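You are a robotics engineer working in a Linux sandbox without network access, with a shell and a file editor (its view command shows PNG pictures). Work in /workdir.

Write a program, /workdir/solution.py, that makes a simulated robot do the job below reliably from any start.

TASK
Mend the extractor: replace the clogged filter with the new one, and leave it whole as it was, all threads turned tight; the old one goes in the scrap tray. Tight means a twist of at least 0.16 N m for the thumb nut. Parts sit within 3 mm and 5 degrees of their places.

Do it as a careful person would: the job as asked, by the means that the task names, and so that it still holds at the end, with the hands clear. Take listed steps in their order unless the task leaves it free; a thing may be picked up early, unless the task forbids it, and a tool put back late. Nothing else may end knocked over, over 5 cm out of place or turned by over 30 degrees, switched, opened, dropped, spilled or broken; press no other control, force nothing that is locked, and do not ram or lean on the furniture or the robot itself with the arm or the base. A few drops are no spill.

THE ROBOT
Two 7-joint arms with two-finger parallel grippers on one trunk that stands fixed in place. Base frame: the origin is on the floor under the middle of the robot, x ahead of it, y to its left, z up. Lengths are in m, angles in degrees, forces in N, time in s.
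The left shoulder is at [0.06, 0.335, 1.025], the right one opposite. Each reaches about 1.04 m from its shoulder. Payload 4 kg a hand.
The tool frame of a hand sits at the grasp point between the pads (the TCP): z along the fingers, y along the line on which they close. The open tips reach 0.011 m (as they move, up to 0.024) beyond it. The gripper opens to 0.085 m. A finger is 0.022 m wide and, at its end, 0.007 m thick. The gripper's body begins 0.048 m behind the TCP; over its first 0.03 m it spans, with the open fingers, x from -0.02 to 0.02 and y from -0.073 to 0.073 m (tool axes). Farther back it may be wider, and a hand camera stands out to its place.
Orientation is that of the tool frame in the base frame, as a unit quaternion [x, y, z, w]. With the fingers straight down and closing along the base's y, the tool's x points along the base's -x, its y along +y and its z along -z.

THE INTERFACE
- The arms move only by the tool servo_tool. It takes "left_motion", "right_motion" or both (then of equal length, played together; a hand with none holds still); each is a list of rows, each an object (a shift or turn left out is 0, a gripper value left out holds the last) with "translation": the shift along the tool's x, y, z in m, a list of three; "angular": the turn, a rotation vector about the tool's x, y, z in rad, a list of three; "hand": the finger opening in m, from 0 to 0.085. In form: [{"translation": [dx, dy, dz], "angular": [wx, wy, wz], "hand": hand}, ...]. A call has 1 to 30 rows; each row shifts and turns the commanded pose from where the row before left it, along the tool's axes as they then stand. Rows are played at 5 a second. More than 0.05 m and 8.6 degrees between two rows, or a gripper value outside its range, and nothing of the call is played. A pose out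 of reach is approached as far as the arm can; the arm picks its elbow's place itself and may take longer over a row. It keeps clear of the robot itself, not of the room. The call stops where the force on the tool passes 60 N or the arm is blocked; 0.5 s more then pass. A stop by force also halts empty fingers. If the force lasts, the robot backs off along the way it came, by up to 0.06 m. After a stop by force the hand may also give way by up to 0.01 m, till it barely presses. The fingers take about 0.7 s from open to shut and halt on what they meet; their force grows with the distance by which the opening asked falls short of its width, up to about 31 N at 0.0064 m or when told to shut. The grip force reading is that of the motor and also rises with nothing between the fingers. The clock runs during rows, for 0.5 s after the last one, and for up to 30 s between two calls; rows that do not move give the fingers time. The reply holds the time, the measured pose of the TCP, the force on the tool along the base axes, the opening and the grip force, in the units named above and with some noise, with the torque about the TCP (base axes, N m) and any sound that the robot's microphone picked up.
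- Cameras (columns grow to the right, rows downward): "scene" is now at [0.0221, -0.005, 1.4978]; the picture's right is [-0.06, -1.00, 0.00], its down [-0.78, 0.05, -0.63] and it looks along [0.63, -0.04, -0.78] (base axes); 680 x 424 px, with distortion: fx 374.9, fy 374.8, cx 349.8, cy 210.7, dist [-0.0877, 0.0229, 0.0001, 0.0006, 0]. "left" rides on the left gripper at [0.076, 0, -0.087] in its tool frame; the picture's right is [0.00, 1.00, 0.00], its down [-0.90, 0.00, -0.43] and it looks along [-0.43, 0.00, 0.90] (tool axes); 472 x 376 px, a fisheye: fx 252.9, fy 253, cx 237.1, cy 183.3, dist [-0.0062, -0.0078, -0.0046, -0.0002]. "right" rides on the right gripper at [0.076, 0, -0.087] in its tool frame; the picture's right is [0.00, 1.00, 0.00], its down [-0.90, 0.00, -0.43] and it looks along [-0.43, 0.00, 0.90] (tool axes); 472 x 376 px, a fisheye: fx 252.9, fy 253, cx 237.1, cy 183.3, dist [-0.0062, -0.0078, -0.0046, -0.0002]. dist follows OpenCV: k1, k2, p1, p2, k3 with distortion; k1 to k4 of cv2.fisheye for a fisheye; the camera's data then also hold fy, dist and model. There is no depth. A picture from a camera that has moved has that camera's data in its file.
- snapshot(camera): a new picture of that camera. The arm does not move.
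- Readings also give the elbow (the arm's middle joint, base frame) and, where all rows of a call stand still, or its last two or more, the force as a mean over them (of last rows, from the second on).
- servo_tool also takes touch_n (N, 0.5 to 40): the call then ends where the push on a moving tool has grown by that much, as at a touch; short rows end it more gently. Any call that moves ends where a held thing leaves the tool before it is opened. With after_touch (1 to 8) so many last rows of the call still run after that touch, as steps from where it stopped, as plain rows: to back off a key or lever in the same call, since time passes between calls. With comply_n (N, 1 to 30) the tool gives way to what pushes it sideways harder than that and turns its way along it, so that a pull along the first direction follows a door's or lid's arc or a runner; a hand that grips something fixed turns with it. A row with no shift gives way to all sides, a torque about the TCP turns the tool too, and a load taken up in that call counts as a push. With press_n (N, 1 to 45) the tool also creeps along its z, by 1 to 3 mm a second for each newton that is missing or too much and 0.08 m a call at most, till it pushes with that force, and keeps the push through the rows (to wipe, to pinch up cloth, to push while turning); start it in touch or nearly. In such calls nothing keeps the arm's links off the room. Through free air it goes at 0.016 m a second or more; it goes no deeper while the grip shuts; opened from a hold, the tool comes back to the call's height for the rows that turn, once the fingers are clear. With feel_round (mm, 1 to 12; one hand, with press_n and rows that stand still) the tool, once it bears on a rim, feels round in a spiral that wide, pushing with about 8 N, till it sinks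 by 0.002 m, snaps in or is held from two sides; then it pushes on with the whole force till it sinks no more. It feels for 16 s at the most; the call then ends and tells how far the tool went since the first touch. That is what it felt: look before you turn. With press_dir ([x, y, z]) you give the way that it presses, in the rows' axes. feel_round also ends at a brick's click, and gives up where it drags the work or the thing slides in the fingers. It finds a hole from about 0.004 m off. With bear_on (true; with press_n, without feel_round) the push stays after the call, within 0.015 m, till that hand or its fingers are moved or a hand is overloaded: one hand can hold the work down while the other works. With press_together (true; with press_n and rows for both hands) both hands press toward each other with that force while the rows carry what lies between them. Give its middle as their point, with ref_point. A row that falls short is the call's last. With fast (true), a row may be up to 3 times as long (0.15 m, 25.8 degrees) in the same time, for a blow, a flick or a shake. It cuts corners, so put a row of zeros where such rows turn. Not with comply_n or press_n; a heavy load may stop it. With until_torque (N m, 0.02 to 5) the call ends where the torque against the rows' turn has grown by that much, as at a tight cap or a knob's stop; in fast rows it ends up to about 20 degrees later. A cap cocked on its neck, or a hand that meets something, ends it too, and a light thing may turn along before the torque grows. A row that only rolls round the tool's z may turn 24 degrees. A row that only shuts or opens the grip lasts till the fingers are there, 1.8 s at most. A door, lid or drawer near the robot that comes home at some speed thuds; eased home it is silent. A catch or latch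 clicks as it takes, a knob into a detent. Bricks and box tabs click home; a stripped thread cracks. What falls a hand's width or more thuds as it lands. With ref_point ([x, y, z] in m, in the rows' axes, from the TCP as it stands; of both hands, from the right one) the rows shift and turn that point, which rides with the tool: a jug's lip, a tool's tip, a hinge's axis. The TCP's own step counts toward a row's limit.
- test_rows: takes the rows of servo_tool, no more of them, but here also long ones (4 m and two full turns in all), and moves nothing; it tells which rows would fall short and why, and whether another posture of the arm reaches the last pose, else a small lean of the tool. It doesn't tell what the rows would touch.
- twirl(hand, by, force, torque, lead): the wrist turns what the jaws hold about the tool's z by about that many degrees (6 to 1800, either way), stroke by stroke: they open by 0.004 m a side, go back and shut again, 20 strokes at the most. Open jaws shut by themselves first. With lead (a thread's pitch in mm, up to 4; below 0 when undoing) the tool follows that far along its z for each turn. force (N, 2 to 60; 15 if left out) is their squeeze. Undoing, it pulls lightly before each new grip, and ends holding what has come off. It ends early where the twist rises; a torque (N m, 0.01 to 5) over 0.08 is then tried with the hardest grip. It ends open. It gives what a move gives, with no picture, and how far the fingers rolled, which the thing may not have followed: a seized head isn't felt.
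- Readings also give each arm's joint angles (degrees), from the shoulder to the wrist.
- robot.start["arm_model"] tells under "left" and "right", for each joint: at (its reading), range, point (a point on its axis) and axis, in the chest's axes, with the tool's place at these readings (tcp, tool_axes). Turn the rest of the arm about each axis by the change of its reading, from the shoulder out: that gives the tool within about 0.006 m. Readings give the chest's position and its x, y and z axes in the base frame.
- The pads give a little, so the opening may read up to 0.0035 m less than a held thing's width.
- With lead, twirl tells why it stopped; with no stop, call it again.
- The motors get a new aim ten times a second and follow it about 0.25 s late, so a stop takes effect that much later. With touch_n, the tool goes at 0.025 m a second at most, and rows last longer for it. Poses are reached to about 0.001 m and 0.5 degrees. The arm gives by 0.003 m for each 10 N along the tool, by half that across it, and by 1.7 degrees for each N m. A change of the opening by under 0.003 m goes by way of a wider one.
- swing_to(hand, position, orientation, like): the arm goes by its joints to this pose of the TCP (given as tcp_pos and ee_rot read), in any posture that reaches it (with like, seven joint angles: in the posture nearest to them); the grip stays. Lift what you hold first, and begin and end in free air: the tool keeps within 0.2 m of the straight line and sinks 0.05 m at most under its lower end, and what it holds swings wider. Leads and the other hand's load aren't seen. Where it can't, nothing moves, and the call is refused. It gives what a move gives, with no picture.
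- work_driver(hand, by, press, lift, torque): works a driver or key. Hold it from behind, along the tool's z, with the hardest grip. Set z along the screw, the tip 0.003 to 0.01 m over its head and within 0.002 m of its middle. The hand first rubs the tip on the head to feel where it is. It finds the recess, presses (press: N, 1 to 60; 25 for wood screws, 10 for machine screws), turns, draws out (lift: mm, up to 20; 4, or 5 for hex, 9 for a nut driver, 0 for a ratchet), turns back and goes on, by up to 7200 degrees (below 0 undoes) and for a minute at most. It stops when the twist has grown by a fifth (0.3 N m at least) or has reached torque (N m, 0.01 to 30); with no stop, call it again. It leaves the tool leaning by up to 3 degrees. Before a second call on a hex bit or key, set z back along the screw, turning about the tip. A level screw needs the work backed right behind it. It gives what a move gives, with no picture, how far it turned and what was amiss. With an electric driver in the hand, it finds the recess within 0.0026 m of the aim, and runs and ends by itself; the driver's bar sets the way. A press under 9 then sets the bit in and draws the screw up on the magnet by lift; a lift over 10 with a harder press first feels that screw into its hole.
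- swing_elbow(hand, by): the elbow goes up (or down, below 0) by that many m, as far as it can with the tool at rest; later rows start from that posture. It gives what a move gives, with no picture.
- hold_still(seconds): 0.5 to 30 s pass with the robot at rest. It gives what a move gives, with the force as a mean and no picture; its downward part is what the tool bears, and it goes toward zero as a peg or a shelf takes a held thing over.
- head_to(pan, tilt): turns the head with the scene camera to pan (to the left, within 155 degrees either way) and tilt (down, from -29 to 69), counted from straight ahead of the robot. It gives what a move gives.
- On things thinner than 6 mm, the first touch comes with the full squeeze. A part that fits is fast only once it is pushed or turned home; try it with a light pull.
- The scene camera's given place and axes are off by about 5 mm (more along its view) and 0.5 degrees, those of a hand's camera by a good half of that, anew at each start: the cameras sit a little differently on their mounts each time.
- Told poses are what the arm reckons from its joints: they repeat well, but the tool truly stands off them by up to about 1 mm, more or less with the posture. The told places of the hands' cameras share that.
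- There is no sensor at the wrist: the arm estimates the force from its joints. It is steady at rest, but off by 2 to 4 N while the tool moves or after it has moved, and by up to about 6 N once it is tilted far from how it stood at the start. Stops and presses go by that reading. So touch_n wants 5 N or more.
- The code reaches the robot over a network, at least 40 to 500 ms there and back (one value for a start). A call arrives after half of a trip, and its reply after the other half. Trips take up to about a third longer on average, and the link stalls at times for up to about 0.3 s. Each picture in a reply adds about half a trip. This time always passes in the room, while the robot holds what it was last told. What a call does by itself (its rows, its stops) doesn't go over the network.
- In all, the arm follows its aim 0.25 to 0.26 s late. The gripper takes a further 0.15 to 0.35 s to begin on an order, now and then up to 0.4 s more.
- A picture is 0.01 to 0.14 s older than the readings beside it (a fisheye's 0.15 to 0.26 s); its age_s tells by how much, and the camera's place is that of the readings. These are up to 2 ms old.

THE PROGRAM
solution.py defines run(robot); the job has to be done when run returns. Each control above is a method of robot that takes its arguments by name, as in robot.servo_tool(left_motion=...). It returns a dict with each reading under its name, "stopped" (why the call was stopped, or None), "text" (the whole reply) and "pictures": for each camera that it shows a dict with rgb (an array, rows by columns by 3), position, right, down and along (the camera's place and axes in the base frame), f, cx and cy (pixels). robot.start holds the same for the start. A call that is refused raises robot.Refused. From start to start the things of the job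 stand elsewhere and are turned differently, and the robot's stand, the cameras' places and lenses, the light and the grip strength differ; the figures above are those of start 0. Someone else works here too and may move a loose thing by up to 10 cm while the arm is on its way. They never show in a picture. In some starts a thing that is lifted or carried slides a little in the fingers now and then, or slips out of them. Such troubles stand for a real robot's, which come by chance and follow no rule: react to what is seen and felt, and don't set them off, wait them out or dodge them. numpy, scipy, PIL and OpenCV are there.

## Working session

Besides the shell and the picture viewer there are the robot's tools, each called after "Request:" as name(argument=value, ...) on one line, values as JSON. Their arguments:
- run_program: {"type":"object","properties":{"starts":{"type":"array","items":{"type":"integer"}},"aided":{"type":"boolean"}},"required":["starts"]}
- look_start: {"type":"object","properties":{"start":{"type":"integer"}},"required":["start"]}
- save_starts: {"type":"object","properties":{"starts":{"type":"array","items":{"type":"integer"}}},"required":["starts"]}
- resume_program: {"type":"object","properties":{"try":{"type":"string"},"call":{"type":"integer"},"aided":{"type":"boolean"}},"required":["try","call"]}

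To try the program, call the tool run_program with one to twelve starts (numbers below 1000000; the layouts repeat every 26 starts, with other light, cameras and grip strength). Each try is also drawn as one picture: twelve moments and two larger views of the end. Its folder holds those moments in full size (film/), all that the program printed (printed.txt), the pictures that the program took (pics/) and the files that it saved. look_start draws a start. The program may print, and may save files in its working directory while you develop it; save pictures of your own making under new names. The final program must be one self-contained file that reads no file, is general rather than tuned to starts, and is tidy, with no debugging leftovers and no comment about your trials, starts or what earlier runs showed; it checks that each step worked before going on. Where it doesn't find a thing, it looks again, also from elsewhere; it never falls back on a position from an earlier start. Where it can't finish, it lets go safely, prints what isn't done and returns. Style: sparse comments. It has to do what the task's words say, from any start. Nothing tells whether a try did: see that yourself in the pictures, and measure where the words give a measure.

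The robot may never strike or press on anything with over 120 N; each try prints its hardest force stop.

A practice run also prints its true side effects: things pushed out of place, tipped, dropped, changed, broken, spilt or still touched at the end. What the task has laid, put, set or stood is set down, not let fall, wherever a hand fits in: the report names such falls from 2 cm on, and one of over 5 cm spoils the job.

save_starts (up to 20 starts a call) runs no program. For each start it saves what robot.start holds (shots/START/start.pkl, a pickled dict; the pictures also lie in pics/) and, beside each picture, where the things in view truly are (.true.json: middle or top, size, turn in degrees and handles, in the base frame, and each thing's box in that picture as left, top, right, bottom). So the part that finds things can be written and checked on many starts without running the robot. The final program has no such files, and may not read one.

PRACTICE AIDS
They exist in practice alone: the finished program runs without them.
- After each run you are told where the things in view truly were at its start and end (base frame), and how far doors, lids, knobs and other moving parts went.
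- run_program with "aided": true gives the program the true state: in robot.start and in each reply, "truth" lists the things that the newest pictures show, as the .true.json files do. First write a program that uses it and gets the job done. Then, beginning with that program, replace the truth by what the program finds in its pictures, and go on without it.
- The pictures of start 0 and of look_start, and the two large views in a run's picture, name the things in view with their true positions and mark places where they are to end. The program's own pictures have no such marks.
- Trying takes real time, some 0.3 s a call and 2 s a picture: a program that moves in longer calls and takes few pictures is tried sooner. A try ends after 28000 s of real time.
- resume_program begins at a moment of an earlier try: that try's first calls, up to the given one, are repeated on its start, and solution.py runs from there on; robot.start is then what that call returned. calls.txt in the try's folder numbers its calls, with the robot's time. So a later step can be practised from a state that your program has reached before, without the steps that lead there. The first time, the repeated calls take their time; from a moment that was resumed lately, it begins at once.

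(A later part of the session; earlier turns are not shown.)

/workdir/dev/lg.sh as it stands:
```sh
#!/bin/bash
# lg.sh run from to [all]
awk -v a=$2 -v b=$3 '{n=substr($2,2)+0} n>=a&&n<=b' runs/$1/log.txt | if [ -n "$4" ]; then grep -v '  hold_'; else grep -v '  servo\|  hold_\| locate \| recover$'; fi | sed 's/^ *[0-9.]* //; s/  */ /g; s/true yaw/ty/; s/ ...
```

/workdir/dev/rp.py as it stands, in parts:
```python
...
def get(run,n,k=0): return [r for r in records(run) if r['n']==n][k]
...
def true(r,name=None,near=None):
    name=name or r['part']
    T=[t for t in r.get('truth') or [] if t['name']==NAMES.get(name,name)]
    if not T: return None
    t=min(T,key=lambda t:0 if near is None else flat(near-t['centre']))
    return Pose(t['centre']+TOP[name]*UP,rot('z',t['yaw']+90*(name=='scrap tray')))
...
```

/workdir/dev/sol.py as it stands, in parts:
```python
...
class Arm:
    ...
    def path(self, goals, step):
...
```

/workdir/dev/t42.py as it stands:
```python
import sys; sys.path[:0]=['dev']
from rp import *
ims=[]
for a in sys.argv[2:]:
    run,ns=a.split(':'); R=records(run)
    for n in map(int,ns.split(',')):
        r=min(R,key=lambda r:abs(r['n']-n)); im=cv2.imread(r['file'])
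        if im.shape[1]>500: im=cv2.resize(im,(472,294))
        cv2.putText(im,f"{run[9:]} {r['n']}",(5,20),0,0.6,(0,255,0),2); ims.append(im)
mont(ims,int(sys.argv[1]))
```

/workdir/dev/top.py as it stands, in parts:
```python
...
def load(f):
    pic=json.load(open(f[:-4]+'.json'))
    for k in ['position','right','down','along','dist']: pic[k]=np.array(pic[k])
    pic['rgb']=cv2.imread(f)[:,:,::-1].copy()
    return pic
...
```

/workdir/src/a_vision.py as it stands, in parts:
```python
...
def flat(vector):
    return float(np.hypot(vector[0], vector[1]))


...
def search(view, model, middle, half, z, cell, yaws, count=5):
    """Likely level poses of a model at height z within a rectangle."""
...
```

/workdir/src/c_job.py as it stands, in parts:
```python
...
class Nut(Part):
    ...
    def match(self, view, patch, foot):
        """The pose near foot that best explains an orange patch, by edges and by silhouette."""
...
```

Request:
run_program(starts=[19,12,3,7,22], aided=true)

```text
start 19: the program ran to its end; ended at 1045 s after 598 calls; force stops 0; side effects: none; picture: runs/025_start19/film.png
truly, at the start (base frame, m): new filter middle [0.552, -0.275, 0.752], turned 64.0 degrees; filter guard middle [0.598, -0.005, 0.83], turned -90.0 degrees; thumb nut middle [0.598, 0.068, 0.831], turned -90.0 degrees; thumb nut middle [0.598, -0.078, 0.831], turned -90.0 degrees; clogged filter middle [0.598, -0.005, 0.804], turned -90.0 degrees; scrap top [0.614, 0.221, 0.744], turned -90.0 degrees; scrap tray middle [0.614, 0.221, 0.755], turned -90.0 degrees; fume extractor middle [0.598, -0.005, 0.787], turned -90.0 degrees; green lead middle [0.473, 0.472, 0.742]; red lead middle [0.573, 0.472, 0.742]
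truly, at the end (base frame, m): new filter middle [0.597, -0.006, 0.804], turned 89.0 degrees; filter guard middle [0.598, -0.006, 0.83], turned -90.0 degrees; thumb nut middle [0.488, 0.1, 0.749], turned -14.0 degrees; thumb nut middle [0.593, -0.147, 0.749], turned -14.0 degrees; clogged filter middle [0.601, 0.22, 0.756], turned -90.0 degrees; scrap top [0.614, 0.221, 0.744], turned -90.0 degrees; green lead middle [0.473, 0.472, 0.742]; pink mailer left front ear middle [0.47, -0.509, 0.741], turned to -0.0 degrees (shut 90.0, open 0.0); pink mailer left inner wall middle [0.548, -0.44, 0.741], turned to -0.0 degrees (shut 90.0, open 0.0); pink mailer left wall top middle [0.548, -0.47, 0.741], turned to -0.0 degrees (shut 90.0, open 0.0); pink mailer left outer wall middle [0.548, -0.501, 0.741], turned to -0.0 degrees (shut 90.0, open 0.0); red lead middle [0.573, 0.472, 0.742]; green plug middle [0.451, 0.594, 0.746], turned -86.0 degrees; green plug middle [0.495, 0.594, 0.746], turned -98.0 degrees; pink mailer front wall middle [0.469, -0.615, 0.741], turned to 0.0 degrees (shut 90.0, open 0.0); red plug middle [0.551, 0.594, 0.746], turned -82.0 degrees
truly, parts that move: pink mailer left front ear turns from 90 (shut) to 0 (open) degrees: -0 at the start, -0 to -0 on the way, -0 at the end; pink mailer left inner wall turns from 90 (shut) to 0 (open) degrees: -0 at the start, -0 to -0 on the way, -0 at the end; pink mailer left wall top turns from 90 (shut) to 0 (open) degrees: -0 at the start, -0 to -0 on the way, -0 at the end; pink mailer left outer wall turns from 90 (shut) to 0 (open) degrees: -0 at the start, -0 to -0 on the way, -0 at the end; pink mailer front wall turns from 90 (shut) to 0 (open) degrees: 0 at the start, 0 to 0 on the way, 0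 at the end; pink mailer left back ear turns from 90 (shut) to 0 (open) degrees: 0 at the start, 0 to 0 on the way, 0 at the end; pink mailer left lid wing turns from 90 (shut) to 0 (open) degrees: 0 at the start, 0 to 0 on the way, 0 at the end
Done: find the parts.
Done: calibrate the right camera.
Done: calibrate the left camera.
Trying to take off the left thumb nut: the thumb nut slipped out of the fingers
Done: take off the left thumb nut.
Done: take off the right thumb nut.
Done: guard off.
    True 38 s
  DROP clogged filter from [-78.1, 205.8, 55.8] at #187
Trying to old: dropped
  DROP clogged filter from [2.9, 227.4, -47.5] at #218
Trying to old: dropped
Done: old.
    True 141 s
  DROP new filter from [0.6, 0.5, 34.7] at #284
Trying to new: dropped
Done: new.
    True 155 s
Done: pull.
    True 34 s
  DROP new filter from [-103.8, -0.3, 55.3] at #398
Trying to new: dropped
Done: new.
    True 87 s
Done: pull.
    True 38 s
Trying to new: the new filter slipped out of the fingers
Done: new.
    True 74 s
Done: pull.
    True 38 s
Done: new.
    True 43 s
Done: guard on.
    True 43 s

start 12: the program ran to its end; ended at 1015 s after 296 calls; force stops 0; side effects: fx clogged on the floor; fx clogged was dropped, not set down; picture: runs/025_start12/film.png
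truly, at the start (base frame, m): new filter middle [0.641, -0.327, 0.752], turned -80.0 degrees; filter guard middle [0.598, -0.105, 0.83], turned -90.0 degrees; thumb nut middle [0.598, -0.032, 0.831], turned -90.0 degrees; thumb nut middle [0.598, -0.178, 0.831], turned -90.0 degrees; clogged filter middle [0.598, -0.105, 0.804], turned -90.0 degrees; scrap top [0.577, 0.078, 0.744], turned -92.0 degrees; scrap tray middle [0.577, 0.078, 0.755], turned -92.0 degrees; fume extractor middle [0.598, -0.105, 0.787], turned -90.0 degrees; green lead middle [0.473, 0.372, 0.742]; pink mailer left inner wall middle [0.548, -0.54, 0.741], turned to -0.0 degrees (shut 90.0, open 0.0); red lead middle [0.573, 0.372, 0.742]; pink mailer left wall top middle [0.548, -0.57, 0.741], turned to -0.0 degrees (shut 90.0, open 0.0)
truly, at the end (base frame, m): new filter middle [0.641, -0.327, 0.752], turned -80.0 degrees; filter guard middle [0.482, -0.311, 0.752], turned -90.0 degrees; thumb nut middle [0.481, -0.055, 0.749], turned 59.0 degrees; thumb nut middle [0.738, -0.254, 0.749], turned -15.0 degrees; clogged filter middle [0.346, 0.098, 0.012], turned -81.0 degrees; scrap top [0.577, 0.078, 0.744], turned -92.0 degrees; green lead middle [0.473, 0.372, 0.742]; green plug middle [0.451, 0.494, 0.746], turned -86.0 degrees; green plug middle [0.495, 0.494, 0.746], turned -98.0 degrees; red lead middle [0.573, 0.372, 0.742]; red plug middle [0.551, 0.494, 0.746], turned -82.0 degrees; pink mailer left inner wall middle [0.548, -0.54, 0.741], turned to -0.0 degrees (shut 90.0, open 0.0); red plug middle [0.595, 0.494, 0.746], turned -96.0 degrees; pink mailer left wall top middle [0.548, -0.57, 0.741], turned to -0.0 degrees (shut 90.0, open 0.0); pink mailer left front ear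 middle [0.47, -0.609, 0.741], turned to -0.0 degrees (shut 90.0, open 0.0); pink mailer left outer wall middle [0.548, -0.601, 0.741], turned to -0.0 degrees (shut 90.0, open 0.0)
truly, parts that move: pink mailer left inner wall turns from 90 (shut) to 0 (open) degrees: -0 at the start, -0 to -0 on the way, -0 at the end; pink mailer left wall top turns from 90 (shut) to 0 (open) degrees: -0 at the start, -0 to -0 on the way, -0 at the end; pink mailer left front ear turns from 90 (shut) to 0 (open) degrees: -0 at the start, -0 to -0 on the way, -0 at the end; pink mailer left outer wall turns from 90 (shut) to 0 (open) degrees: -0 at the start, -0 to -0 on the way, -0 at the end; pink mailer left back ear turns from 90 (shut) to 0 (open) degrees: 0 at the start, 0 to 0 on the way, 0 at the end; pink mailer front wall turns from 90 (shut) to 0 (open) degrees: 0 at the start, 0 to 0 on the way, 0 at the end; pink mailer left lid wing turns from 90 (shut) to 0 (open) degrees: 0 at the start, 0 to 0 on the way, 0 at the end
Done: find the parts.
Done: calibrate the right camera.
Done: calibrate the left camera.
Done: take off the left thumb nut.
Done: take off the right thumb nut.
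Done: guard off.
    True 40 s
  DROP clogged filter from [-124.6, 183.7, 55.8] at #166
Trying to old: dropped
Trying to old: the clogged filter is not to be seen
Trying to old: the clogged filter is not to be seen
Trying to old: the clogged filter is not to be seen
Trying to old: the clogged filter is not to be seen
Trying to old: the clogged filter is not to be seen
Trying to old: the clogged filter is not to be seen
Trying to old: the clogged filter is not to be seen
    False 615 s

start 3: the program ran to its end; ended at 594 s after 235 calls; force stops 0; side effects: none; picture: runs/025_start3/film.png
truly, at the start (base frame, m): new filter middle [0.611, -0.206, 0.752], turned 24.0 degrees; filter guard middle [0.698, -0.005, 0.83], turned -90.0 degrees; thumb nut middle [0.698, 0.068, 0.831], turned -90.0 degrees; thumb nut middle [0.698, -0.078, 0.831], turned -90.0 degrees; clogged filter middle [0.698, -0.005, 0.804], turned -90.0 degrees; scrap top [0.651, 0.186, 0.744], turned -82.0 degrees; scrap tray middle [0.651, 0.186, 0.755], turned -82.0 degrees; pink mailer left inner wall middle [0.648, -0.44, 0.741], turned to -0.0 degrees (shut 90.0, open 0.0); pink mailer left front ear middle [0.57, -0.51, 0.741], turned to -0.0 degrees (shut 90.0, open 0.0); pink mailer left wall top middle [0.648, -0.47, 0.741], turned to -0.0 degrees (shut 90.0, open 0.0); green lead middle [0.573, 0.472, 0.742]; pink mailer left outer wall middle [0.648, -0.501, 0.741], turned to -0.0 degrees (shut 90.0, open 0.0); fume extractor middle [0.698, -0.005, 0.787], turned -90.0 degrees; red lead middle [0.673, 0.472, 0.742]
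truly, at the end (base frame, m): new filter middle [0.611, -0.206, 0.752], turned 24.0 degrees; filter guard middle [0.582, -0.017, 0.792], turned -90.0 degrees; thumb nut middle [0.543, 0.079, 0.749], turned -34.0 degrees; thumb nut middle [0.71, -0.147, 0.749], turned 1.0 degrees; clogged filter middle [0.698, -0.005, 0.804], turned -90.0 degrees; scrap top [0.651, 0.186, 0.744], turned -82.0 degrees; green lead middle [0.573, 0.472, 0.742]; pink mailer left front ear middle [0.57, -0.51, 0.741], turned to -0.0 degrees (shut 90.0, open 0.0); green plug middle [0.551, 0.594, 0.746], turned -86.0 degrees; pink mailer left inner wall middle [0.648, -0.44, 0.741], turned to -0.0 degrees (shut 90.0, open 0.0); pink mailer left wall top middle [0.648, -0.47, 0.741], turned to -0.0 degrees (shut 90.0, open 0.0); pink mailer left outer wall middle [0.648, -0.501, 0.741], turned to -0.0 degrees (shut 90.0, open 0.0); green plug middle [0.595, 0.594, 0.746], turned -98.0 degrees; red lead middle [0.673, 0.472, 0.742]; pink mailer front wall middle [0.569, -0.615, 0.741], turned to 0.0 degrees (shut 90.0, open 0.0); red plug middle [0.651, 0.594, 0.746], turned -82.0 degrees
truly, parts that move: pink mailer left inner wall turns from 90 (shut) to 0 (open) degrees: -0 at the start, -0 to -0 on the way, -0 at the end; pink mailer left front ear turns from 90 (shut) to 0 (open) degrees: -0 at the start, -0 to -0 on the way, -0 at the end; pink mailer left wall top turns from 90 (shut) to 0 (open) degrees: -0 at the start, -0 to -0 on the way, -0 at the end; pink mailer left outer wall turns from 90 (shut) to 0 (open) degrees: -0 at the start, -0 to -0 on the way, -0 at the end; pink mailer front wall turns from 90 (shut) to 0 (open) degrees: 0 at the start, 0 to 0 on the way, 0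 at the end; pink mailer left back ear turns from 90 (shut) to 0 (open) degrees: 0 at the start, 0 to 0 on the way, 0 at the end; pink mailer left lid wing turns from 90 (shut) to 0 (open) degrees: 0 at the start, 0 to 0 on the way, 0 at the end
Done: find the parts.
Done: calibrate the right camera.
Done: calibrate the left camera.
Done: take off the left thumb nut.
Done: take off the right thumb nut.
  DROP guard from [-105.6, -27.9, 53.4] at #132
Trying to guard off: dropped
Trying to guard off: the fingers did not close on the guard
Trying to guard off: the fingers did not close on the guard
Trying to guard off: the fingers did not close on the guard
Trying to guard off: the fingers did not close on the guard
Trying to guard off: the fingers did not close on the guard
Trying to guard off: the fingers did not close on the guard
Trying to guard off: the fingers did not close on the guard
    False 243 s

start 7: the program ran to its end; ended at 830 s after 452 calls; force stops 0; side effects: none; picture: runs/025_start7/film.png
truly, at the start (base frame, m): new filter middle [0.75, -0.286, 0.752], turned 127.0 degrees; filter guard middle [0.698, -0.055, 0.83], turned -90.0 degrees; thumb nut middle [0.698, 0.018, 0.831], turned -90.0 degrees; thumb nut middle [0.698, -0.128, 0.831], turned -90.0 degrees; clogged filter middle [0.698, -0.055, 0.804], turned -90.0 degrees; scrap top [0.709, 0.152, 0.744], turned -104.0 degrees; fume extractor middle [0.698, -0.055, 0.787], turned -90.0 degrees; pink mailer left inner wall middle [0.648, -0.49, 0.741], turned to -0.0 degrees (shut 90.0, open 0.0)
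truly, at the end (base frame, m): new filter middle [0.805, -0.37, 0.752], turned -90.0 degrees; filter guard middle [0.574, -0.254, 0.752], turned -90.0 degrees; thumb nut middle [0.581, 0.019, 0.749], turned 32.0 degrees; thumb nut middle [0.694, -0.198, 0.749], turned -11.0 degrees; clogged filter middle [0.698, 0.154, 0.756], turned -103.0 degrees; scrap top [0.709, 0.152, 0.744], turned -104.0 degrees; green lead middle [0.573, 0.422, 0.742]; green plug middle [0.551, 0.544, 0.746], turned -86.0 degrees; pink mailer left front ear middle [0.57, -0.56, 0.741], turned to -0.0 degrees (shut 90.0, open 0.0); green plug middle [0.595, 0.544, 0.746], turned -98.0 degrees; pink mailer left inner wall middle [0.648, -0.49, 0.741], turned to -0.0 degrees (shut 90.0, open 0.0); red lead middle [0.673, 0.422, 0.742]; pink mailer left wall top middle [0.648, -0.52, 0.741], turned to -0.0 degrees (shut 90.0, open 0.0); red plug middle [0.651, 0.544, 0.746], turned -82.0 degrees; pink mailer left outer wall middle [0.648, -0.551, 0.741], turned to -0.0 degrees (shut 90.0, open 0.0); pink mailer front wall middle [0.569, -0.665, 0.741], turned to 0.0 degrees (shut 90.0, open 0.0)
truly, parts that move: pink mailer left inner wall turns from 90 (shut) to 0 (open) degrees: -0 at the start, -0 to -0 on the way, -0 at the end; pink mailer left front ear turns from 90 (shut) to 0 (open) degrees: -0 at the start, -0 to -0 on the way, -0 at the end; pink mailer left wall top turns from 90 (shut) to 0 (open) degrees: -0 at the start, -0 to -0 on the way, -0 at the end; pink mailer left outer wall turns from 90 (shut) to 0 (open) degrees: -0 at the start, -0 to -0 on the way, -0 at the end; pink mailer front wall turns from 90 (shut) to 0 (open) degrees: 0 at the start, 0 to 0 on the way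, 0 at the end; pink mailer left back ear turns from 90 (shut) to 0 (open) degrees: 0 at the start, 0 to 0 on the way, 0 at the end; pink mailer left lid wing turns from 90 (shut) to 0 (open) degrees: 0 at the start, 0 to 0 on the way, 0 at the end; pink mailer back wall turns from 90 (shut) to 0 (open) degrees: -0 at the start, -0 to -0 on the way, -0 at the end
Done: find the parts.
Done: calibrate the right camera.
Done: calibrate the left camera.
Done: take off the left thumb nut.
Done: take off the right thumb nut.
  DROP guard from [-0.0, 0.6, 23.0] at #127
Trying to guard off: dropped
Done: guard off.
    True 63 s
  DROP clogged filter from [0.5, -0.4, 12.2] at #172
Trying to old: dropped
  DROP clogged filter from [-81.9, 188.1, 52.9] at #190
Trying to old: dropped
Done: old.
    True 108 s
  DROP new filter from [-69.5, -52.8, 54.9] at #246
Trying to new: dropped
Done: new.
    True 95 s
Done: pull.
    True 33 s
  DROP new filter from [0.2, -0.4, 24.4] at #333
Trying to new: dropped
Done: new.
    True 124 s
Done: pull.
    True 33 s
Trying to new: the new filter is out of reach
Trying to new: the new filter is out of reach
Trying to new: the new filter is out of reach
Trying to new: the new filter is out of reach
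Trying to new: the new filter is out of reach
Trying to new: the new filter is out of reach
Trying to new: the new filter is out of reach
Trying to new: the new filter is out of reach
    False 39 s

start 22: the program ran to its end; ended at 1051 s after 601 calls; force stops 0; side effects: none; picture: runs/025_start22/film.png
truly, at the start (base frame, m): new filter middle [0.759, -0.212, 0.752], turned 140.0 degrees; filter guard middle [0.698, 0.045, 0.83], turned -90.0 degrees; thumb nut middle [0.698, 0.118, 0.831], turned -90.0 degrees; thumb nut middle [0.698, -0.028, 0.831], turned -90.0 degrees; clogged filter middle [0.698, 0.045, 0.804], turned -90.0 degrees; scrap top [0.72, 0.242, 0.744], turned -101.0 degrees; pink mailer left inner wall middle [0.648, -0.39, 0.741], turned to -0.0 degrees (shut 90.0, open 0.0); pink mailer left wall top middle [0.648, -0.42, 0.741], turned to -0.0 degrees (shut 90.0, open 0.0); pink mailer left front ear middle [0.57, -0.46, 0.741], turned to -0.0 degrees (shut 90.0, open 0.0); pink mailer left outer wall middle [0.648, -0.451, 0.741], turned to -0.0 degrees (shut 90.0, open 0.0); fume extractor middle [0.698, 0.045, 0.787], turned -90.0 degrees; scrap tray middle [0.72, 0.242, 0.755], turned -101.0 degrees
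truly, at the end (base frame, m): new filter middle [0.698, 0.046, 0.804], turned -90.0 degrees; filter guard middle [0.698, 0.045, 0.83], turned -90.0 degrees; thumb nut middle [0.582, 0.119, 0.749], turned 31.0 degrees; thumb nut middle [0.702, -0.089, 0.749], turned -8.0 degrees; clogged filter middle [0.709, 0.244, 0.756], turned -101.0 degrees; scrap top [0.72, 0.242, 0.744], turned -101.0 degrees; pink mailer left front ear middle [0.57, -0.46, 0.741], turned to -0.0 degrees (shut 90.0, open 0.0); green lead middle [0.573, 0.522, 0.742]; pink mailer front wall middle [0.569, -0.565, 0.741], turned to 0.0 degrees (shut 90.0, open 0.0); pink mailer left inner wall middle [0.648, -0.39, 0.741], turned to -0.0 degrees (shut 90.0, open 0.0); pink mailer left wall top middle [0.648, -0.42, 0.741], turned to -0.0 degrees (shut 90.0, open 0.0); pink mailer left outer wall middle [0.648, -0.451, 0.741], turned to -0.0 degrees (shut 90.0, open 0.0); green plug middle [0.551, 0.644, 0.746], turned -86.0 degrees; red lead middle [0.673, 0.522, 0.742]; pink mailer middle [0.648, -0.565, 0.741], turned -90.0 degrees; pink mailer right front ear middle [0.57, -0.671, 0.741], turned to -0.0 degrees (shut 90.0, open 0.0)
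truly, parts that move: pink mailer left inner wall turns from 90 (shut) to 0 (open) degrees: -0 at the start, -0 to -0 on the way, -0 at the end; pink mailer left wall top turns from 90 (shut) to 0 (open) degrees: -0 at the start, -0 to -0 on the way, -0 at the end; pink mailer left front ear turns from 90 (shut) to 0 (open) degrees: -0 at the start, -0 to -0 on the way, -0 at the end; pink mailer left outer wall turns from 90 (shut) to 0 (open) degrees: -0 at the start, -0 to -0 on the way, -0 at the end; pink mailer front wall turns from 90 (shut) to 0 (open) degrees: 0 at the start, 0 to 0 on the way, 0 at the end; pink mailer right front ear turns from 90 (shut) to 0 (open) degrees: -0 at the start, -0 to -0 on the way, -0 at the end; pink mailer left back ear turns from 90 (shut) to 0 (open) degrees: 0 at the start, 0 to 0 on the way, 0 at the end; pink mailer left lid wing turns from 90 (shut) to 0 (open) degrees: 0 at the start, 0 to 0 on the way, 0 at the end
Done: find the parts.
Done: calibrate the left camera.
Done: calibrate the right camera.
Done: take off the left thumb nut.
Done: take off the right thumb nut.
Done: guard off.
    True 38 s
  DROP clogged filter from [10.6, 200.4, 55.0] at #167
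Trying to old: dropped
  DROP clogged filter from [10.6, 200.6, -43.3] at #183
Trying to old: dropped
Done: old.
    True 122 s
Done: new.
    True 55 s
Done: pull.
    True 37 s
  DROP new filter from [-0.2, 0.2, 24.0] at #309
Trying to new: dropped
Done: new.
    True 115 s
Done: pull.
    True 37 s
  DROP new filter from [-0.1, 0.4, 35.5] at #411
Trying to new: dropped
Done: new.
    True 114 s
Done: pull.
    True 37 s
  DROP new filter from [-0.3, -0.4, 52.4] at #515
Trying to new: dropped
Done: new.
    True 108 s
Done: guard on.
    True 42 s
```

```bash
cd /workdir; W=150 dev/lg.sh 025_start7 405 440 | grep -v "sight extractor" | head -16; echo; W=170 dev/lg.sh 025_start3 132 165 all| head -44; python dev/t42.py 4 025_start3:135,139,143,150
```

```text
#407 hold new filter change [2.1, 0.2, -1.8] [0.0, -0.1, 0.0] 0.73 31 [698.0, -53.0, 835.9] y-90.2 t0.1 ERR [-0.0, 2.0, 1.9] ty -90.0 tilt 0
#407 set_down right [749.9, -317.1, 751.6] y90.0 t0.0 
#407 hover right [749.9, -317.1, 751.6] y90.0 t0.0 
#411 hold new filter change [-2.5, 0.1, 1.8] [0.0, -0.1, -0.1] 0.89 1 [749.2, -319.9, 785.3] y-90.2 t0.4 ERR [0.2, 0.1, -0.7] ty -90.0 tilt 0
#414 release right
#419 sight new filter [749.4, -317.3, 751.3] y-89.9 t0.0 ['0.87/1.00'] others ['0.70', '0.70'] 22 ERR [-0.6, 0.7, -0.7] ty -90.0 tilt 0
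#422 sight new filter [749.1, -317.6, 751.1] y90.1 t0.0 ['0.86/1.00'] others ['0.70', '0.68'] 22 ERR [-0.9, 0.4, -0.9] ty -90.0 tilt 0
#422 pick right new filter [697.8, -54.7, 803.8] y89.8 t0.0
#426 sight new filter [805.6, -369.9, 751.1] y90.3 t0.0 ['0.90/0.54'] others ['0.71', '0.71'] 21 ERR [0.6, 0.1, -0.9] ty -90.0 tilt 0
#426 !! pick Setback('the new filter is out of reach')
#431 sight new filter [805.0, -369.8, 750.4] y-89.7 t0.0 ['0.88/1.00'] others ['0.60', '0.59'] 22 ERR [0.0, 0.2, -1.6] ty -90.0 tilt 0
#431 pick right new filter [697.8, -54.7, 803.8] y89.8 t0.0
#431 !! pick Setback('the new filter is out of reach')
#434 sight new filter [805.3, -369.8, 750.4] y-89.7 t0.0 ['0.88/1.00'] others ['0.59', '0.59'] 22 ERR [0.3, 0.2, -1.6] ty -90.0 tilt 0
#434 pick right new filter [697.8, -54.7, 803.8] y89.8 t0.0
#434 !! pick Setback('the new filter is out of reach')

#132 servo r 5 [591.6, -31.6, 876.0] q3,7 -50.9 41.3 f [-0.8, 1.5, 0.4] tz 0.02 gap 0.0357 0.0 
#132 DROP guard from [-105.6, -27.9, 53.4] at #132
#132 !! hover Setback('dropped')
#132 recover
#132 locate right guard
#133 servo r 2 [593.3, -43.7, 877.1] q3,7 -52.4 42.8 f [-0.2, 0.2, -2.3] tz -0.13 gap 0.0848 0.2 
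#135 sight guard [698.1, -4.9, 819.8] y89.8 t0.0 ['0.64/0.92'] others ['0.58', '0.58'] 159 ERR [116.1, 12.1, 35.8] ty -90.0 tilt 41
#136 servo r 5 [697.8, -19.2, 876.0] q3,7 -49.9 55.9 f [-1.8, -0.7, -0.2] tz -0.16 gap 0.0848 0.1 
#138 sight guard [699.3, -4.6, 819.3] y89.8 t0.0 ['0.61/0.91'] others ['0.59', '0.59'] 159 ERR [117.3, 12.4, 35.3] ty -90.0 tilt 41
#138 pick right guard
#139 servo r 2 [699.0, -4.4, 875.6] q3,7 -48.0 57.2 f [-1.6, 0.6, 0.1] tz -0.08 gap 0.046 0.0 
#140 servo r 4 {'touch_n': 12} [699.6, -4.4, 849.9] q3,7 -47.6 55.5 f [-0.5, 0.1, -1.2] tz 0.03 gap 0.046 0.1 
#142 sight guard [699.2, -4.7, 820.3] y89.9 t0.1 ['0.61/0.66'] others ['0.54', '0.48'] 22 ERR [117.2, 12.3, 36.3] ty -90.0 tilt 41
#143 servo r 2 [699.9, -5.6, 849.8] q3,7 -47.7 55.5 f [0.3, 0.2, -0.8] tz 0.07 gap 0.046 0.1 
#144 servo r 3 [699.0, -4.1, 849.5] q3,7 -47.6 55.9 f [-0.1, 1.0, 0.5] tz 0.01 gap 0.046 0.1 
#145 servo r 3 [698.9, -4.2, 849.4] q3,7 -47.6 55.0 f [-0.1, -0.1, 0.1] tz -0.06 gap 0.046 0.1 
#146 servo r 3 [699.7, -5.4, 850.1] q3,7 -47.6 55.9 f [-0.3, 0.4, -0.5] tz -0.03 gap 0.046 0.0 
#147 servo r 12 {'touch_n': 7} [699.0, -5.1, 824.1] q3,7 -47.2 54.9 f [-0.1, 1.1, 0.2] tz 0.19 gap 0.046 0.0 
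#148 servo r 1 [699.0, -5.0, 824.6] q3,7 -47.2 54.9 f [0.1, 0.4, -0.1] tz 0.14 gap 0.0 33.5 
#149 servo r 1 [699.0, -5.0, 824.6] q3,7 -47.2 54.9 f [0.1, 1.2, -0.4] tz 0.11 gap 0.0433 0.1 
#149 !! pick Setback('the fingers did not close on the guard')
#149 recover
#150 servo r 4 [698.8, -4.7, 876.2] q3,7 -46.7 57.0 f [-0.4, 1.8, 0.7] tz 0.0 gap 0.0433 0.0 
#150 locate right guard
#151 servo r 2 [698.8, -19.4, 876.6] q3,7 -47.7 56.4 f [-0.2, 0.1, 1.8] tz -0.04 gap 0.0853 0.1 
#153 sight guard [699.3, -4.9, 819.4] y89.8 t0.0 ['0.61/0.91'] others ['0.50', '0.50'] 159 ERR [117.3, 12.1, 35.4] ty -90.0 tilt 41
#153 pick right guard
#154 servo r 5 [700.3, -5.0, 876.2] q3,7 -43.9 23.3 f [-1.3, -1.1, -0.3] tz 0.0 gap 0.0451 0.2 
#155 servo r 4 {'touch_n': 12} [699.4, -5.1, 849.2] q3,7 -43.0 21.8 f [-1.6, 0.0, 0.7] tz 0.01 gap 0.0451 0.1 
#157 sight guard [700.5, -4.9, 818.1] y89.8 t0.0 ['0.59/0.76'] others ['0.50', '0.48'] 22 ERR [118.5, 12.1, 34.1] ty -90.0 tilt 41
#158 servo r 2 [700.4, -4.8, 847.1] q3,7 -43.0 21.9 f [0.2, 1.5, 0.9] tz 0.0 gap 0.0451 0.1 
#159 servo r 11 {'touch_n': 7} [700.2, -5.0, 822.2] q3,7 -42.4 21.2 f [-0.5, 1.0, 1.3] tz 0.07 gap 0.0451 0.1 
#160 servo r 1 [700.3, -4.9, 822.6] q3,7 -42.4 21.2 f [-0.5, 1.0, 0.7] tz 0.05 gap 0.0 32.9 
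#161 servo r 1 [700.3, -4.9, 822.6] q3,7 -42.4 21.2 f [0.2, 1.0, 0.8] tz 0.07 gap 0.0433 0.0 
#161 !! pick Setback('the fingers did not close on the guard')
#161 recover
#162 servo r 4 [700.5, -4.4, 875.8] q3,7 -42.3 23.2 f [1.6, 0.1, -0.2] tz -0.16 gap 0.0433 0.1 
#162 locate right guard
#163 servo r 6 [700.7, -20.0, 876.2] q3,7 -50.2 56.5 f [-0.7, 0.9, -2.4] tz 0.12 gap 0.0853 0.0 
#165 sight guard [691.1, -4.7, 819.3] y89.8 t0.0 ['0.63/0.92'] others ['0.62', '0.62'] 159 ERR [109.1, 12.3, 35.3] ty -90.0 tilt 41
#165 pick right guard
```

View /workdir/dev/m.png

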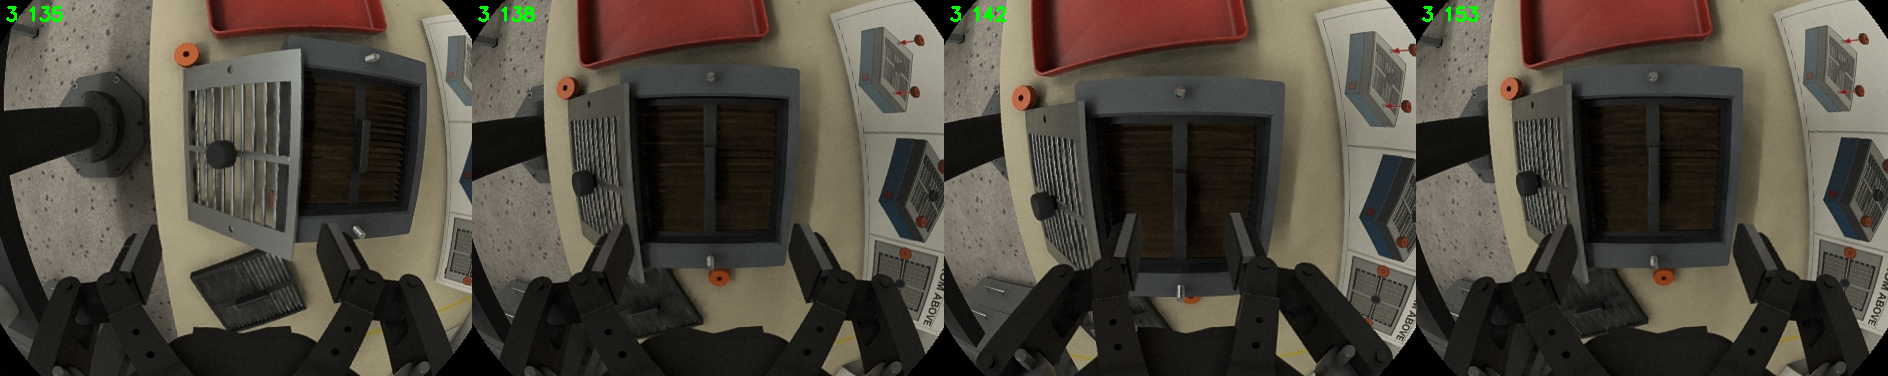

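```bash
cd /workdir; cat > dev/t56.py <<'E'
import sys; sys.path[:0]=['dev']
from rp import *
import re
S=[]
for d in sorted(glob.glob('runs/01[4-9]*')+glob.glob('runs/02*')):
    run=d[5:]
    if not os.path.exists(d+'/log.txt'): continue
    last={}
    for l in open(d+'/log.txt'):
        m=re.match(r"\s*\S+ #(\d+)\s+sight (.*?) \[(.*?)\] y(\S+) t(\S+) \[(.*?)\].*?(ERR \[(.*?)\] true yaw (\S+) tilt (\S+))?$",l)
        if re.search(r' (take_up|release|!!|DROP)',l): last={} if '!!' not in l or 'slipped' in l or 'dropped' in l else last
        if not m or not m[7]: continue
        p=np.array(eval(m[3])); e=np.array(eval(m[8])); t=p-e; name=m[2]
        if name=='guard' and m[6] and 'scene' not in l and np.linalg.norm(e)<4: S.append(float(m[6].strip("'").split('/')[0]))
        if name in last and 15<flat(t-last[name][0])<130 and name!='thumb nut' or (name=='thumb nut' and name in last and 15<flat(t-last[name][0])<105 and abs(t[2]-last[name][0][2])<3): print(run,m[1],name,np.round(last[name][0]),'->',np.round(t-last[name][0]),'yaw',last[name][1],m[9])
        last[name]=(t,m[9])
print(len(S),np.percentile(S,[0,1,2,5,10,50]))
E
python dev/t56.py; python - <<'E'
import json,glob,numpy as np
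for s in range(26):
    f=glob.glob(f'/workdir/shots/{s}/pics/*scene*.true.json') or glob.glob(f'/workdir/shots/{s}/*scene*.true.json')
    if not f: continue
    T=json.load(open(f[0])); T=T if isinstance(T,list) else T.get('things',T)
    for t in T:
        if t['name']=='new filter': c=t['centre']; print(s,round(float(np.hypot(c[0]-0.06,c[1]+0.335)),3),end='; ')
print({k:v for k,v in [t for t in T if t['name']=='new filter'][0].items()})
E
```

```text
014_start2 305 new filter [ 706. -274.  752.] -> [ -1. -92.   0.] yaw 174.0 174.0
014_start22 220 guard [ 590. -154.  744.] -> [ 28. -84.   0.] yaw -90.0 -90.0
014_start7 181 new filter [ 750. -286.  752.] -> [ 81. -14.   0.] yaw 127.0 132.0
015_start12 214 new filter [ 641. -327.  752.] -> [ 27. -67.   0.] yaw -80.0 -81.0
015_start20 335 thumb nut [501.  68. 758.] -> [ 26. -79.   0.] yaw -30.0 -37.0
015_start21 241 thumb nut [ 450. -247.  758.] -> [-11. -68.   0.] yaw 129.0 128.0
015_start23 197 new filter [ 715. -133.  752.] -> [ 18. -67.   0.] yaw 107.0 107.0
020_start0 316 thumb nut [630.  -1. 834.] -> [-17.   7.   0.] yaw -29.0 -29.0
022_start3 219 thumb nut [589. 286. 753.] -> [30.  8.  0.] yaw 90.0 107.0
023_start40 194 new filter [ 693. -257.  752.] -> [-61. -64.   0.] yaw -148.0 -144.0
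024_start46 259 new filter [ 593. -230.  752.] -> [ 92. -34.   0.] yaw -35.0 -33.0
025_start7 426 new filter [ 750. -318.  752.] -> [ 55. -52.   0.] yaw -90.0 -90.0
614 [0.71 0.74 0.75 0.77 0.79 0.83]
0 0.52; 1 0.559; 2 0.649; 3 0.566; 4 0.651; 5 0.715; 6 0.576; 7 0.692; 8 0.583; 9 0.544; 10 0.589; 11 0.533; 12 0.581; 13 0.54; 14 0.638; 15 0.659; 16 0.682; 17 0.644; 18 0.564; 19 0.496; 20 0.543; 21 0.5; 22 0.71; 23 0.685; 24 0.61; 25 0.676; {'name': 'new filter', 'centre': [0.736, -0.309, 0.752], 'size': [0.118, 0.118, 0.024], 'yaw': 88.0, 'tilt': 0, 'foot_top_z': [0.74, 0.764], 'box': [401, 187, 444, 217]}
```

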